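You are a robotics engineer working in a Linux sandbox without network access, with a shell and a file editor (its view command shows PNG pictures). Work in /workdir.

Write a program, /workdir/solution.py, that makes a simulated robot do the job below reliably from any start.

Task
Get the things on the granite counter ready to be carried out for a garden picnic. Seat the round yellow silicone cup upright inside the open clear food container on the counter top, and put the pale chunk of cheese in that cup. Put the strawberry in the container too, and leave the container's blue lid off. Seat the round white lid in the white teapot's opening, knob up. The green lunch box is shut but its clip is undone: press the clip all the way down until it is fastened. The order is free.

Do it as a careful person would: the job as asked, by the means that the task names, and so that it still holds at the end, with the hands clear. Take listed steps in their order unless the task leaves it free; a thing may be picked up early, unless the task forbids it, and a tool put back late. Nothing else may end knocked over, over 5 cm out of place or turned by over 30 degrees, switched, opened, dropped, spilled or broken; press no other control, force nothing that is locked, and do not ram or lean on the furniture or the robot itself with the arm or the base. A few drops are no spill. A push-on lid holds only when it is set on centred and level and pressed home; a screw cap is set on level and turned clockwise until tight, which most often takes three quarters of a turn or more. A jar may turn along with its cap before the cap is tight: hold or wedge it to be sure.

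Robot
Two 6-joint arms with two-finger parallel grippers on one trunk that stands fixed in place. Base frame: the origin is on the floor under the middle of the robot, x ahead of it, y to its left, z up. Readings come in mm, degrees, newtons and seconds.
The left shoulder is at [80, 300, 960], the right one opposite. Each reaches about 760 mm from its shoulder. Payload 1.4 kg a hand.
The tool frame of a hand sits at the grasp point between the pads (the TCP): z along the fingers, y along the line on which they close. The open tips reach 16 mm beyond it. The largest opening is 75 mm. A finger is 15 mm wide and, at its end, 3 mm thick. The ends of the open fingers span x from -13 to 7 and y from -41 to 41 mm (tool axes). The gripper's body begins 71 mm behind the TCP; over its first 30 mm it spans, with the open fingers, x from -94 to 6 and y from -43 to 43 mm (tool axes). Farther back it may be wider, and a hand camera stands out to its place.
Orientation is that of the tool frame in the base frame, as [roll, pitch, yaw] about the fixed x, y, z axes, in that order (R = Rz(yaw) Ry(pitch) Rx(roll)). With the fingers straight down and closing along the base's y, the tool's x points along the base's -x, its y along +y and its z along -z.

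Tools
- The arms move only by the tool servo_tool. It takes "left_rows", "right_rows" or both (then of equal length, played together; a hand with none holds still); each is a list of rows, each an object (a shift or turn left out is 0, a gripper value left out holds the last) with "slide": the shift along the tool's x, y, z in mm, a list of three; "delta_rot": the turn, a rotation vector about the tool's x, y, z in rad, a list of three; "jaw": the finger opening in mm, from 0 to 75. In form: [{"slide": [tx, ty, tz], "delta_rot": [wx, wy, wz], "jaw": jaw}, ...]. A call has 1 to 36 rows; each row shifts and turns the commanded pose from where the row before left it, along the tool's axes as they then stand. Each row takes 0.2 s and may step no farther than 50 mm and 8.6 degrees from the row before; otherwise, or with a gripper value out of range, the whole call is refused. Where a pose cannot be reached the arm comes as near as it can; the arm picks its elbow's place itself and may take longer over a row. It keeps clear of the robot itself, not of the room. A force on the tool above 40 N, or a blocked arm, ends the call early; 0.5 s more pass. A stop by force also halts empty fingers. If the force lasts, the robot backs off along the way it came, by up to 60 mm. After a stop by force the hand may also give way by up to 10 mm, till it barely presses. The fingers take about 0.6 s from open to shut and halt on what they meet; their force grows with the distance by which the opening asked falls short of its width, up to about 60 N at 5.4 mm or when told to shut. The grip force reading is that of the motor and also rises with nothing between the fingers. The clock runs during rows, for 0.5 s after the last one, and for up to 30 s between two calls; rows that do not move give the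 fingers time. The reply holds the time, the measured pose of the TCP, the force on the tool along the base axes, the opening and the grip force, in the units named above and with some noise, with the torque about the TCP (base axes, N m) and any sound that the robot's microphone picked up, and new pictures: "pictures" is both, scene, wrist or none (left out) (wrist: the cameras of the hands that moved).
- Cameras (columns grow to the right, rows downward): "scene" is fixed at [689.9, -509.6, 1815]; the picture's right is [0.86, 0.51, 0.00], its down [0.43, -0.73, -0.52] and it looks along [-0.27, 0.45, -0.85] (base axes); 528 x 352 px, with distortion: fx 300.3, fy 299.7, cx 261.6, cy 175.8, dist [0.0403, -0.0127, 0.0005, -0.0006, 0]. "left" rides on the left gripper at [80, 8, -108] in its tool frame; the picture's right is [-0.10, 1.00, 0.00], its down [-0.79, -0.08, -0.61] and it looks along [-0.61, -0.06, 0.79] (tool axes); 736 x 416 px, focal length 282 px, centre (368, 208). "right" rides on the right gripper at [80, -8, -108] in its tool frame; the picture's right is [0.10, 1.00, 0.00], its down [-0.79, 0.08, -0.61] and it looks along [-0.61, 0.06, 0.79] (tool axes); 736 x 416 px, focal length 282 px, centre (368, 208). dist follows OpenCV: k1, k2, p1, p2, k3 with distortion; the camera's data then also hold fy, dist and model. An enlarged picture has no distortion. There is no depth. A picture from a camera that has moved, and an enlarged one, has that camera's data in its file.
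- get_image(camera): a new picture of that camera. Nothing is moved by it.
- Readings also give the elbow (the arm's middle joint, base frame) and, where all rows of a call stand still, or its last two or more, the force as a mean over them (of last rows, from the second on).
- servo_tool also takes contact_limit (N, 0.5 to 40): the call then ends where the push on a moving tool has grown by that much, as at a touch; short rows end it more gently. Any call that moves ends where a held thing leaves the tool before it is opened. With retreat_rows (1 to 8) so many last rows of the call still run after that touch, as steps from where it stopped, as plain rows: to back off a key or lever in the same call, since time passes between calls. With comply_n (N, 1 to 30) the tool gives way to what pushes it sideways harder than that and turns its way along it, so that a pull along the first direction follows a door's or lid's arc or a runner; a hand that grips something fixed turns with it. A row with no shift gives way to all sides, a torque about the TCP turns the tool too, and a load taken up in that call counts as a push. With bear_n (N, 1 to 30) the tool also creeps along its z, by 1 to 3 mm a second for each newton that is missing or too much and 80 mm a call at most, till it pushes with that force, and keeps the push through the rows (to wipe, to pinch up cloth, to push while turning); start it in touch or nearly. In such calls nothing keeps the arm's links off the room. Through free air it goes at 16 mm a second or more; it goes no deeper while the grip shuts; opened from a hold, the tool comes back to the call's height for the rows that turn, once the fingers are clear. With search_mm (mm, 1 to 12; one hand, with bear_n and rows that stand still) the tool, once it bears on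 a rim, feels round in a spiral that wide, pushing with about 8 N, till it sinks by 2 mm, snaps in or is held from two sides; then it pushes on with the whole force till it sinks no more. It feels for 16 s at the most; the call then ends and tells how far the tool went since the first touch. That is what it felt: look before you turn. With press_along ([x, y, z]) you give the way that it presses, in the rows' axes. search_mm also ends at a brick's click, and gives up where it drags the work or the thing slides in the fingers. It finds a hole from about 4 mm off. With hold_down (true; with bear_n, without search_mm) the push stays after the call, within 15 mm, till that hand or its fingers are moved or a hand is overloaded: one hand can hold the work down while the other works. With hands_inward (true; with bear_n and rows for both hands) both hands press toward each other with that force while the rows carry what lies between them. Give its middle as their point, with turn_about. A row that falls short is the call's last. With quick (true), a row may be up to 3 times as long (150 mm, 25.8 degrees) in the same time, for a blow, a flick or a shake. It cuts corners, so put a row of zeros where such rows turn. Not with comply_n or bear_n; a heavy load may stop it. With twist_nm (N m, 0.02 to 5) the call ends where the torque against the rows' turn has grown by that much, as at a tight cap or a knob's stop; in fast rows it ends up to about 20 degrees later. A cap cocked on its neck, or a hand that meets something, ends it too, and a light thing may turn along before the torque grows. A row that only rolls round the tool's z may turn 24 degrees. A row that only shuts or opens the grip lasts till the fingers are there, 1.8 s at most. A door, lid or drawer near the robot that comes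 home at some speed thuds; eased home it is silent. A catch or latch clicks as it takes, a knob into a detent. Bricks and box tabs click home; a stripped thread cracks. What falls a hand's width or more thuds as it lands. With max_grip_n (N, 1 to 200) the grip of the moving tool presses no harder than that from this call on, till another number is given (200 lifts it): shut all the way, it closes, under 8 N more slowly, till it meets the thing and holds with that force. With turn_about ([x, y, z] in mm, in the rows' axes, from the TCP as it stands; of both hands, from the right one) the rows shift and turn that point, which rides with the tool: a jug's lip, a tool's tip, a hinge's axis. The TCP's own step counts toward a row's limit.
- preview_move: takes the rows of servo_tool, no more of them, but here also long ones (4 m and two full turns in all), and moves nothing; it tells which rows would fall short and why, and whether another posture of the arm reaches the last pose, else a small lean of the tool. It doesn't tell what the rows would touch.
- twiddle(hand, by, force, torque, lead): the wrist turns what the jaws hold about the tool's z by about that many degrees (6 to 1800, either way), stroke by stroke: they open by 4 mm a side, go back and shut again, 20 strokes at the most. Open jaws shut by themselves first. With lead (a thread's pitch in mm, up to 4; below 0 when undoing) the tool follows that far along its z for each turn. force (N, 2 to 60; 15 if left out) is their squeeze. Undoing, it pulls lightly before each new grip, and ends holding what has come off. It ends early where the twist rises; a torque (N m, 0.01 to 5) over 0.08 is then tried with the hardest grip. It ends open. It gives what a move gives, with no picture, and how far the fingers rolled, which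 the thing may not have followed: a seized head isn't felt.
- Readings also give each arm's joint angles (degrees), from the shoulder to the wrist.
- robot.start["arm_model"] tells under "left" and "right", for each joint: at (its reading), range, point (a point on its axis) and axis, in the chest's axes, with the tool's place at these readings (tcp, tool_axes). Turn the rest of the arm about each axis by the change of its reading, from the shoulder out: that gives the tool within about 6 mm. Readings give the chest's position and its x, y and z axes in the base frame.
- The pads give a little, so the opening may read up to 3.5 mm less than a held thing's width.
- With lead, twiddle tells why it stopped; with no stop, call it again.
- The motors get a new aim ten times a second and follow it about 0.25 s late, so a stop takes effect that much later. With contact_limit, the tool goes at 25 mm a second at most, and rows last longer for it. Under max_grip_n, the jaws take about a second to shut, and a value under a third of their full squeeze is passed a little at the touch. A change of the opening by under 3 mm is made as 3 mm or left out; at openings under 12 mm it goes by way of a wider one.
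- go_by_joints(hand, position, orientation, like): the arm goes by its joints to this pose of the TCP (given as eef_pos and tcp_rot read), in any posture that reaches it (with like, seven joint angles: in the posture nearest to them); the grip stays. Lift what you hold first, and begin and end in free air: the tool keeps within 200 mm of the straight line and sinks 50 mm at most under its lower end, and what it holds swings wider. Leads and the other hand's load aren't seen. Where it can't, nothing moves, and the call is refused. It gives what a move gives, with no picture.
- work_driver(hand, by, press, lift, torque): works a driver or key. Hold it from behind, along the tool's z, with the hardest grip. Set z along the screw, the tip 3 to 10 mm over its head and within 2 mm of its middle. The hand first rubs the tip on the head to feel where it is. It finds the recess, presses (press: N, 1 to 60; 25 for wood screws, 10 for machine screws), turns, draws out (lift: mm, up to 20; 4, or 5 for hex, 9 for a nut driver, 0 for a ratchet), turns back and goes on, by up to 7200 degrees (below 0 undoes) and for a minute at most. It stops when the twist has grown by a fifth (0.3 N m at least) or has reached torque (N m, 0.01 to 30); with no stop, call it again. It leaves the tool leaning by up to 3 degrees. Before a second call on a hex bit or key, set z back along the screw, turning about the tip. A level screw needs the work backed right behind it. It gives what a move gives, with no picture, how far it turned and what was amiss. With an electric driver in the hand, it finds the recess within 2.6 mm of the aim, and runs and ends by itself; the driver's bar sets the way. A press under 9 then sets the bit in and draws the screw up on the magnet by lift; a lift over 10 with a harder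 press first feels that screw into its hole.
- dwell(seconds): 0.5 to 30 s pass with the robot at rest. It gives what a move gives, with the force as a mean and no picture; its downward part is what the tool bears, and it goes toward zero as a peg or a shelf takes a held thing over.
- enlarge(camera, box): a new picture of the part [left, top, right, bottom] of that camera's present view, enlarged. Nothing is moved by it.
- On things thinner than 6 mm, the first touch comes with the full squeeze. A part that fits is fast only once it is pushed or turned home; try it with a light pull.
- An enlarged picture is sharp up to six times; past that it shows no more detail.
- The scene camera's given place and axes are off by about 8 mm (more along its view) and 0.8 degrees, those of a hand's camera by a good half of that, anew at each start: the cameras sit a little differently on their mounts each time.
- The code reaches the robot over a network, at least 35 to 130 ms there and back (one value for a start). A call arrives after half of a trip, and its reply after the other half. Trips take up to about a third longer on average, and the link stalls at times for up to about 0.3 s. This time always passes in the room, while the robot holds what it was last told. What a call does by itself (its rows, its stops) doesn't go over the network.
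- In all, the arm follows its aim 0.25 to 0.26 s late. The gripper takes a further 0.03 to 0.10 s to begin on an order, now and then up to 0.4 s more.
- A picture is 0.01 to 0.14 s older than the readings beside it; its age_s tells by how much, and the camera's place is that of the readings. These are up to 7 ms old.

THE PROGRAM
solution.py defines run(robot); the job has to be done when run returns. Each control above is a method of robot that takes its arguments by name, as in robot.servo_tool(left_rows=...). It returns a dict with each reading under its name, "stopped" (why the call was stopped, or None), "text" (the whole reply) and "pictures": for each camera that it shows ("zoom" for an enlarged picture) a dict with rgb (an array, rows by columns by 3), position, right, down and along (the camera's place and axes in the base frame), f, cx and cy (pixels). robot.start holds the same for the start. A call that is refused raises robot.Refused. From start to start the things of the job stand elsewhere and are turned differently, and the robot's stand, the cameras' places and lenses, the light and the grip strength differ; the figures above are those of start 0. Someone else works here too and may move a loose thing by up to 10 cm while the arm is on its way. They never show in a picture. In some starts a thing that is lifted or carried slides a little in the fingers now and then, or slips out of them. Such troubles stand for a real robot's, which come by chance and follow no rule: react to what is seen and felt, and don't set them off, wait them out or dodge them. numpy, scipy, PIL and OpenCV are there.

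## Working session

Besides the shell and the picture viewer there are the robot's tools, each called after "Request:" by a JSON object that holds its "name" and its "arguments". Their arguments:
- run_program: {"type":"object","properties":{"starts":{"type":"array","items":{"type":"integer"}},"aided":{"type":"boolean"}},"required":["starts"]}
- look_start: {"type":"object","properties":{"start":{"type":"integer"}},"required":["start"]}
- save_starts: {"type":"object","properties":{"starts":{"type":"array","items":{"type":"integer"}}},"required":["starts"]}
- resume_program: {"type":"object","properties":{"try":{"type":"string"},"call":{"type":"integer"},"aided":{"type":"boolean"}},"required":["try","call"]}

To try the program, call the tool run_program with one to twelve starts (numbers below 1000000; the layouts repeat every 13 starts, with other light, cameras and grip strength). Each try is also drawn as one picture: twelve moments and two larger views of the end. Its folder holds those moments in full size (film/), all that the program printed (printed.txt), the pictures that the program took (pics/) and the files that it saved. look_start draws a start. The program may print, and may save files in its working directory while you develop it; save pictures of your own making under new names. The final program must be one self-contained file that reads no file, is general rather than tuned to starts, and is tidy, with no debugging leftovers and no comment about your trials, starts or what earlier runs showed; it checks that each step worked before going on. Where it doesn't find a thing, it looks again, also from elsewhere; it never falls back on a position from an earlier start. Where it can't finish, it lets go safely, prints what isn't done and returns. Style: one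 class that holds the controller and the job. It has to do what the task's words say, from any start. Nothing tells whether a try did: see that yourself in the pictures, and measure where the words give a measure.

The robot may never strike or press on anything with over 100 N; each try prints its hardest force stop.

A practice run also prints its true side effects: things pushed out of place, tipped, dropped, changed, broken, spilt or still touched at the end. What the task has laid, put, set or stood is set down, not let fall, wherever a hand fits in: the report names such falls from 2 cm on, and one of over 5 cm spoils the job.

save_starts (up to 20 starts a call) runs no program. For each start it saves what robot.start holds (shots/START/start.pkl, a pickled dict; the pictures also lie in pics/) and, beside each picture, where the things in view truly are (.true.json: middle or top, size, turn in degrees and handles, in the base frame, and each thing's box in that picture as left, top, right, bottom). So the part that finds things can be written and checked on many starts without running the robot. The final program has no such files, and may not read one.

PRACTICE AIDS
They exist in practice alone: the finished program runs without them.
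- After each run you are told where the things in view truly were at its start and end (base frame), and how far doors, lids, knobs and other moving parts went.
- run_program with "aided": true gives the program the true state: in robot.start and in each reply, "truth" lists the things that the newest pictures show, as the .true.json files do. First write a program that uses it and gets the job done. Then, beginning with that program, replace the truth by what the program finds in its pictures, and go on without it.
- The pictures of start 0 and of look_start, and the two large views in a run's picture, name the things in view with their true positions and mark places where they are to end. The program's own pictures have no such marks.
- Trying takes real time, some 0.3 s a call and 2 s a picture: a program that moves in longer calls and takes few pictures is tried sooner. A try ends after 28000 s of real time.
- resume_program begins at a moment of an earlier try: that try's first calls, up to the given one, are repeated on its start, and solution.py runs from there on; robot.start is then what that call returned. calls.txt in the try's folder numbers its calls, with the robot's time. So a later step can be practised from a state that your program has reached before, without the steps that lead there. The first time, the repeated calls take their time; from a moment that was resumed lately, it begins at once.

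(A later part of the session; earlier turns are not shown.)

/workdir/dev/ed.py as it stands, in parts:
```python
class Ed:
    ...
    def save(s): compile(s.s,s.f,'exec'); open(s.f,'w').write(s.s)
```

```bash
cd /workdir; sed -n 1605,1640p solution.py; grep -n "def strain" -A22 solution.py; grep -n "def play" -A48 solution.py; ls dev | head -100; cat dev/make.py; ls runs/088_start125/pics | tail -12; ls runs/088_start125/film
```

```text
                break
            self.locate(self.outermost(host))
            self.make_sure(host)
        else:
            raise Trouble(f'the {host} keeps moving')
        if not self.arrived(name):
            raise Trouble(f'the {name} did not stay where it was put')

    # ---------------------------------------------------------------- the clip

    def clip_way(self, R):
        """The tool's places that lead the lower finger from over the open clip into the corner of its thumb tab."""
        x, y, _, _, _, yaw = self.at['box']
        angles = 0, 0, 0, 12, 24, 36, 48, 60, 72, 80, 83
        lifts = 62, 30, 14, 14, 14, 14, 15, 15, 15, 13, 11
        tips = np.array([turn(1, -angle) @ [-22.5, 0, lift] for angle, lift in zip(angles, lifts)]) + CLIP_PIVOT
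        finger = np.array([3, -np.sign(R[2, 1]) * 37.7, 15.5])
        return tips @ turn(2, yaw % 180 - 90).T + [x, y, TOP] - R @ finger, finger

    def clip_stance(self):
        """The hand and its axes for the clip: one finger presses the tab, the other keeps the box from tipping."""
        choices = []
        for hand in SIDE:
            for side in (1, -1):
                R = aimed(self.at['box'][5] % 180 - 90, 38, 90 * side) @ turn(1, -14.5)
                way = self.clip_way(R)[0]
                axes = np.tile(R, (len(way), 1, 1))
                room = np.minimum(*self.clearance(hand, way, axes, 73, ('box',))).min()
                q, slack = self.slack(hand, way, axes)
                roll = abs(q[0, 5] - self.posture(hand)[5])
                choices.append((min(slack.min(), 20) + min(room, 20) - roll / 50, hand, R))
        return max(choices, key=lambda choice: choice[0])[1:]

    def fasten_clip(self):
        """One go at the clip: lead its tab down, then press, harder each time, and listen for the click."""
        if self.clicks:
421:    def strain(self, hand, point, direction):
422-        """By how much the soft joints give for each newton that a point of the tool pushes with in a direction."""
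423-        p, R = links(hand, self.posture(hand) + np.vstack([np.zeros(6), np.eye(6) * .1]))[4:]
424-        spots = p + R @ point
425-        return np.degrees((spots[1:] - spots[0]) @ direction / np.radians(100) / STIFFNESS)
426-
427-    @staticmethod
428-    def between(hand, q0, q1, step=32):
429-        """Postures from q0 to q1 in steps that one row can make."""
430-        p, R = links(hand, np.linspace(q0, q1, 21))[4:]
431-        count = 20 * max(norm(np.diff(p, axis=0)).max(), norm(unspin(flip(R[:-1]) @ R[1:])).max() * 4.6) / step
432-        return np.linspace(q0, q1, int(count) + 2)[1:]
433-
434-    def swing(self, hand, q, step=32, jaw=None):
435-        """Move by the joints to a posture."""
436-        return self.follow(hand, *links(hand, self.between(hand, self.posture(hand), q, step))[4:], jaw)
437-
438-    def jaws(self, hand, opening, **options):
439-        return self.play(hand, [{'jaw': float(opening)}, {}, {}, {}], **options)
440-
441-    @staticmethod
442-    def mirrored(hand, q):
443-        s = SIDE[hand]
341:    def play(self, hand, rows, **options):
342-        """Send rows; tells whether they ran to their end."""
343-        for i in range(0, len(rows), 36):
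344-            q = self.posture(hand)
345-            self.reply = self.robot.servo_tool(**{hand + '_rows': rows[i:i + 36]}, **options)
346-            self.lag[hand] = np.clip(self.lag[hand] + self.posture(hand) - q, -PLAY, PLAY)
347-            self.clicks += any(line.startswith('heard') and 'click' in line for line in self.reply['text'].splitlines())
348-            stop = self.reply['stopped']
349-            if stop and ('left the tool' not in stop or self.held and not self.feels_held()):
350-                raise Trouble(stop)
351-            if stop or 'out of reach' in self.reply['text']:
352-                return False
353-        return True
354-
355-    @staticmethod
356-    def rows(places, axes, jaw=None):
357-        """The steps from each of these poses to the next."""
358-        rows = [{'slide': (R0.T @ (p - p0)).tolist(), 'delta_rot': np.radians(unspin(R0.T @ R)).tolist()}
359-                for p0, R0, p, R in zip(places, axes, places[1:], axes[1:])]
360-        if jaw is not None:
361-            rows[0]['jaw'] = float(jaw)
362-        return rows
363-
364-    def follow(self, hand, places, axes, jaw=None):
365-        """Take the tool from where it is read through these poses, and let it come to rest."""
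366-        p, R = self.reading(hand)
367-        return self.play(hand, self.rows([p, *places], [R, *axes], jaw) + [{}] * min(len(places) // 3, 4))
368-
369-    def line(self, hand, p, R=None, step=20):
370-        """Move straight to a true pose."""
371-        for _ in range(3):
372-            p0, R0 = self.pose(hand)
373-            w = np.zeros(3) if R is None else unspin(R0.T @ R)
374-            count = int(max(norm(p - p0) / step, norm(w) / 5)) + 1
375-            t = np.arange(1, count + 1)[:, None] / count
376-            if self.follow(hand, *self.order_for(hand, p0 + (p - p0) * t, R0 @ spin(w * t))):
377-                break
378-
379-    def reach(self, hand, p, R, within):
380-        """Move by the joints to a true pose, and mend what their friction leaves of the way."""
381-        for _ in range(2):
382-            here, axes = self.pose(hand)
383-            if norm(here - p) > 8 or norm(unspin(axes.T @ R)) > 2:
384-                self.swing(hand, self.slack(hand, p, R)[0], 18)
385-        if self.mend(hand, p, within) > within + 8:
386-            raise Trouble('the hand did not get to its place')
387-
388-    def mend(self, hand, p, within, give=np.inf):
389-        """Bring the tool to a true place with the wrist at rest; gives how far off it stays.
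__pycache__
a.txt
b.txt
ba0.pkl
ba0.py
ba1.pkl
ba1.py
ba10.pkl
ba11.pkl
ba12.pkl
ba13.pkl
ba16.pkl
ba2.pkl
ba2.py
ba25.pkl
ba3.pkl
ba4.pkl
ba5.pkl
ba6.pkl
ba7.pkl
ba8.pkl
ba9.pkl
berrystat.py
bl1.py
cache
chkstat.py
clipstat.py
col.py
conf1.py
core.py
core_v10.py
core_v11.py
core_v12.py
core_v13.py
core_v14.py
core_v15.py
core_v16.py
core_v17.py
core_v7.py
core_v8.py
core_v9.py
ctl.py
cuechk.py
cupchk.py
dig.py
dq.py
drift.py
e1.py
e10.py
e11.py
e12.py
e13.py
e14.py
e15.py
e16.py
e17.py
e18.py
e19.py
e2.py
e20.py
e21.py
e3.py
e30.py
e31.py
e32.py
e4.py
e5.py
e9.py
ed.py
edgestat.py
fall1.py
feel.py
fit0.py
full_wrapper.py
geo.py
hold2.py
hold2.txt
holdchk.py
knob.py
knob2.py
knob3.py
lab.py
lag.py
lash.py
lead.py
lid_wrapper.py
lidchk.py
lidchk2.py
lidhold.py
lidstat.py
make.py
mount.py
off1.py
old
pathchk.py
plan1.py
plan2.py
plan3.py
plan4.py
plan5.py
"""core.py -> solution.py without the development lines"""
L=[l for l in open('/workdir/dev/core.py') if not (l.rstrip().endswith('#dev') or l.lstrip().startswith(('self.debug(','self.mark(')))]
s=''.join(L); compile(s,'s','exec'); assert 'debug' not in s and '#dev' not in s
open('/workdir/solution.py','w').write(s); print(len(L),'lines; longest',max(map(len,L)))
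231_left.json
231_left.png
235_left.json
235_left.png
245_left.json
245_left.png
249_left.json
249_left.png
259_left.json
259_left.png
262_left.json
262_left.png
00_0s.png
01_20s.png
02_54s.png
03_80s.png
04_97s.png
05_126s.png
06_166s.png
07_194s.png
08_229s.png
09_275s.png
10_343s.png
11_398s.png
```

```bash
cd /workdir; for d in runs/088_start*; do echo $d $(wc -l < $d/calls.txt) $(tail -1 $d/calls.txt); done; ls -la runs/088_start125; ls NOTES* notes* dev/*.md 2>/dev/null
```

```text
runs/088_start125 237 237 397.9 s servo_tool
runs/088_start126 179 179 334.6 s servo_tool
runs/088_start127 189 189 325.3 s servo_tool
runs/088_start129 319 319 576.5 s servo_tool
runs/088_start130 191 191 323.2 s servo_tool
runs/088_start131 245 245 447.0 s servo_tool
runs/088_start133 186 186 317.8 s servo_tool
runs/088_start134 173 173 321.1 s servo_tool
runs/088_start135 181 181 314.8 s servo_tool
runs/088_start136 174 174 300.7 s servo_tool
total 1852
drwxr-xr-x   4 agent agent    4096 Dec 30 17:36 .
drwxr-xr-x 208 agent agent   12288 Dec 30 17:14 ..
-rw-r--r--   1 agent agent    5237 Jan  1  1970 calls.txt
drwxr-xr-x   2 agent agent    4096 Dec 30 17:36 film
-rw-r--r--   1 agent agent 1769321 Jan  1  1970 film.png
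drwxr-xr-x   2 agent agent    4096 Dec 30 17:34 pics
-rw-r--r--   1 agent agent      55 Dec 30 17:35 printed.txt
-rw-r--r--   1 agent agent   89996 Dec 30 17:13 solution.py
```

```bash
cd /workdir; ls runs/088_start125/pics/*.png | tail -12; python3 - <<'E'
from PIL import Image
import glob
f=sorted(glob.glob('runs/088_start125/pics/*.png'))[-8:]
W=Image.new('RGB',(736*2,416*4))
for i,p in enumerate(f): W.paste(Image.open(p).convert('RGB').resize((736,416)),((i%2)*736,(i//2)*416))
W.save('dev/clip125.png')
E
```

```text
runs/088_start125/pics/191_right.png
runs/088_start125/pics/194_right.png
runs/088_start125/pics/200_right.png
runs/088_start125/pics/203_right.png
runs/088_start125/pics/216_right.png
runs/088_start125/pics/221_left.png
runs/088_start125/pics/231_left.png
runs/088_start125/pics/235_left.png
runs/088_start125/pics/245_left.png
runs/088_start125/pics/249_left.png
runs/088_start125/pics/259_left.png
runs/088_start125/pics/262_left.png
```

View /workdir/dev/clip125.png

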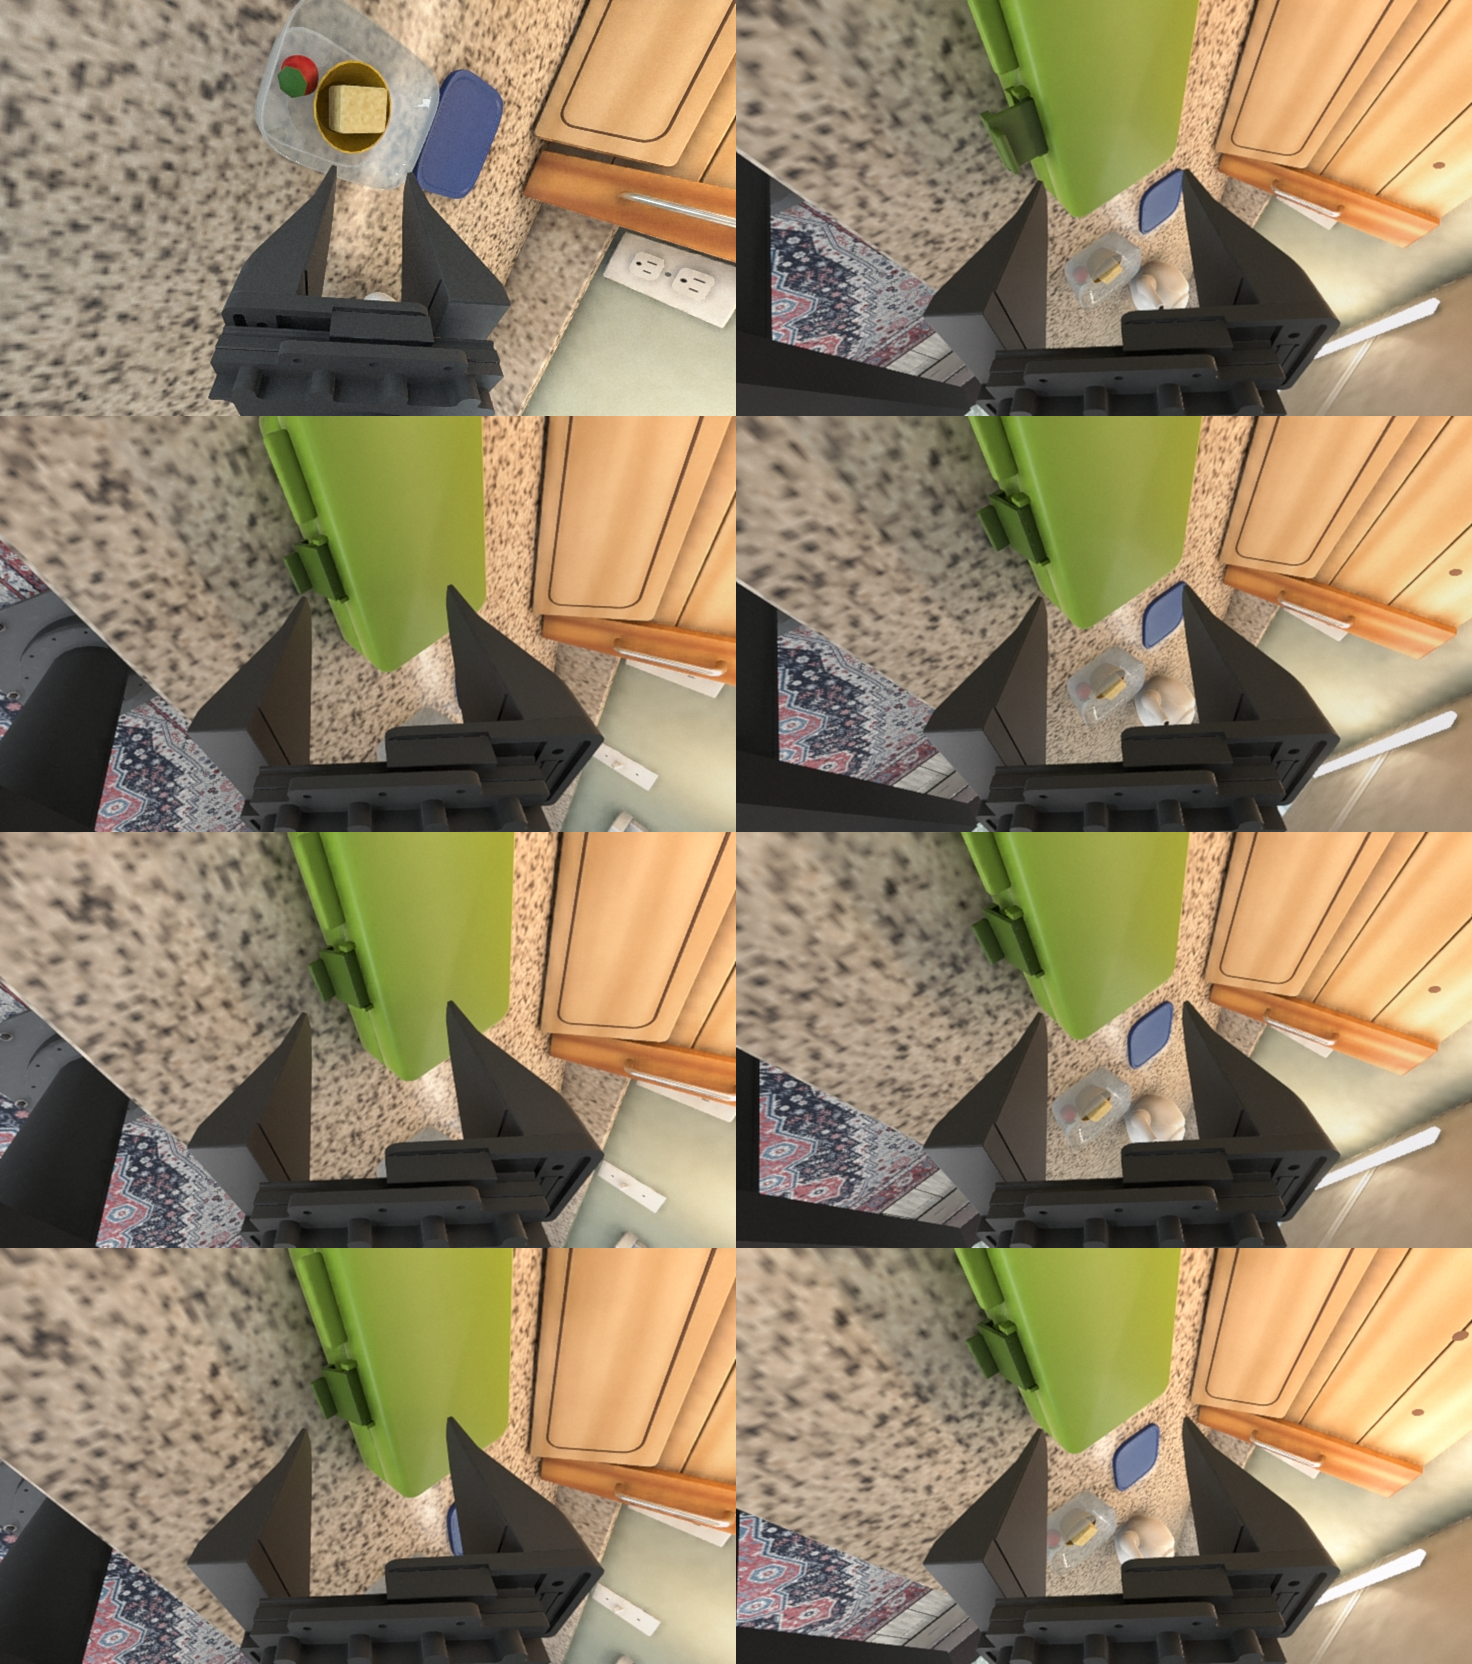

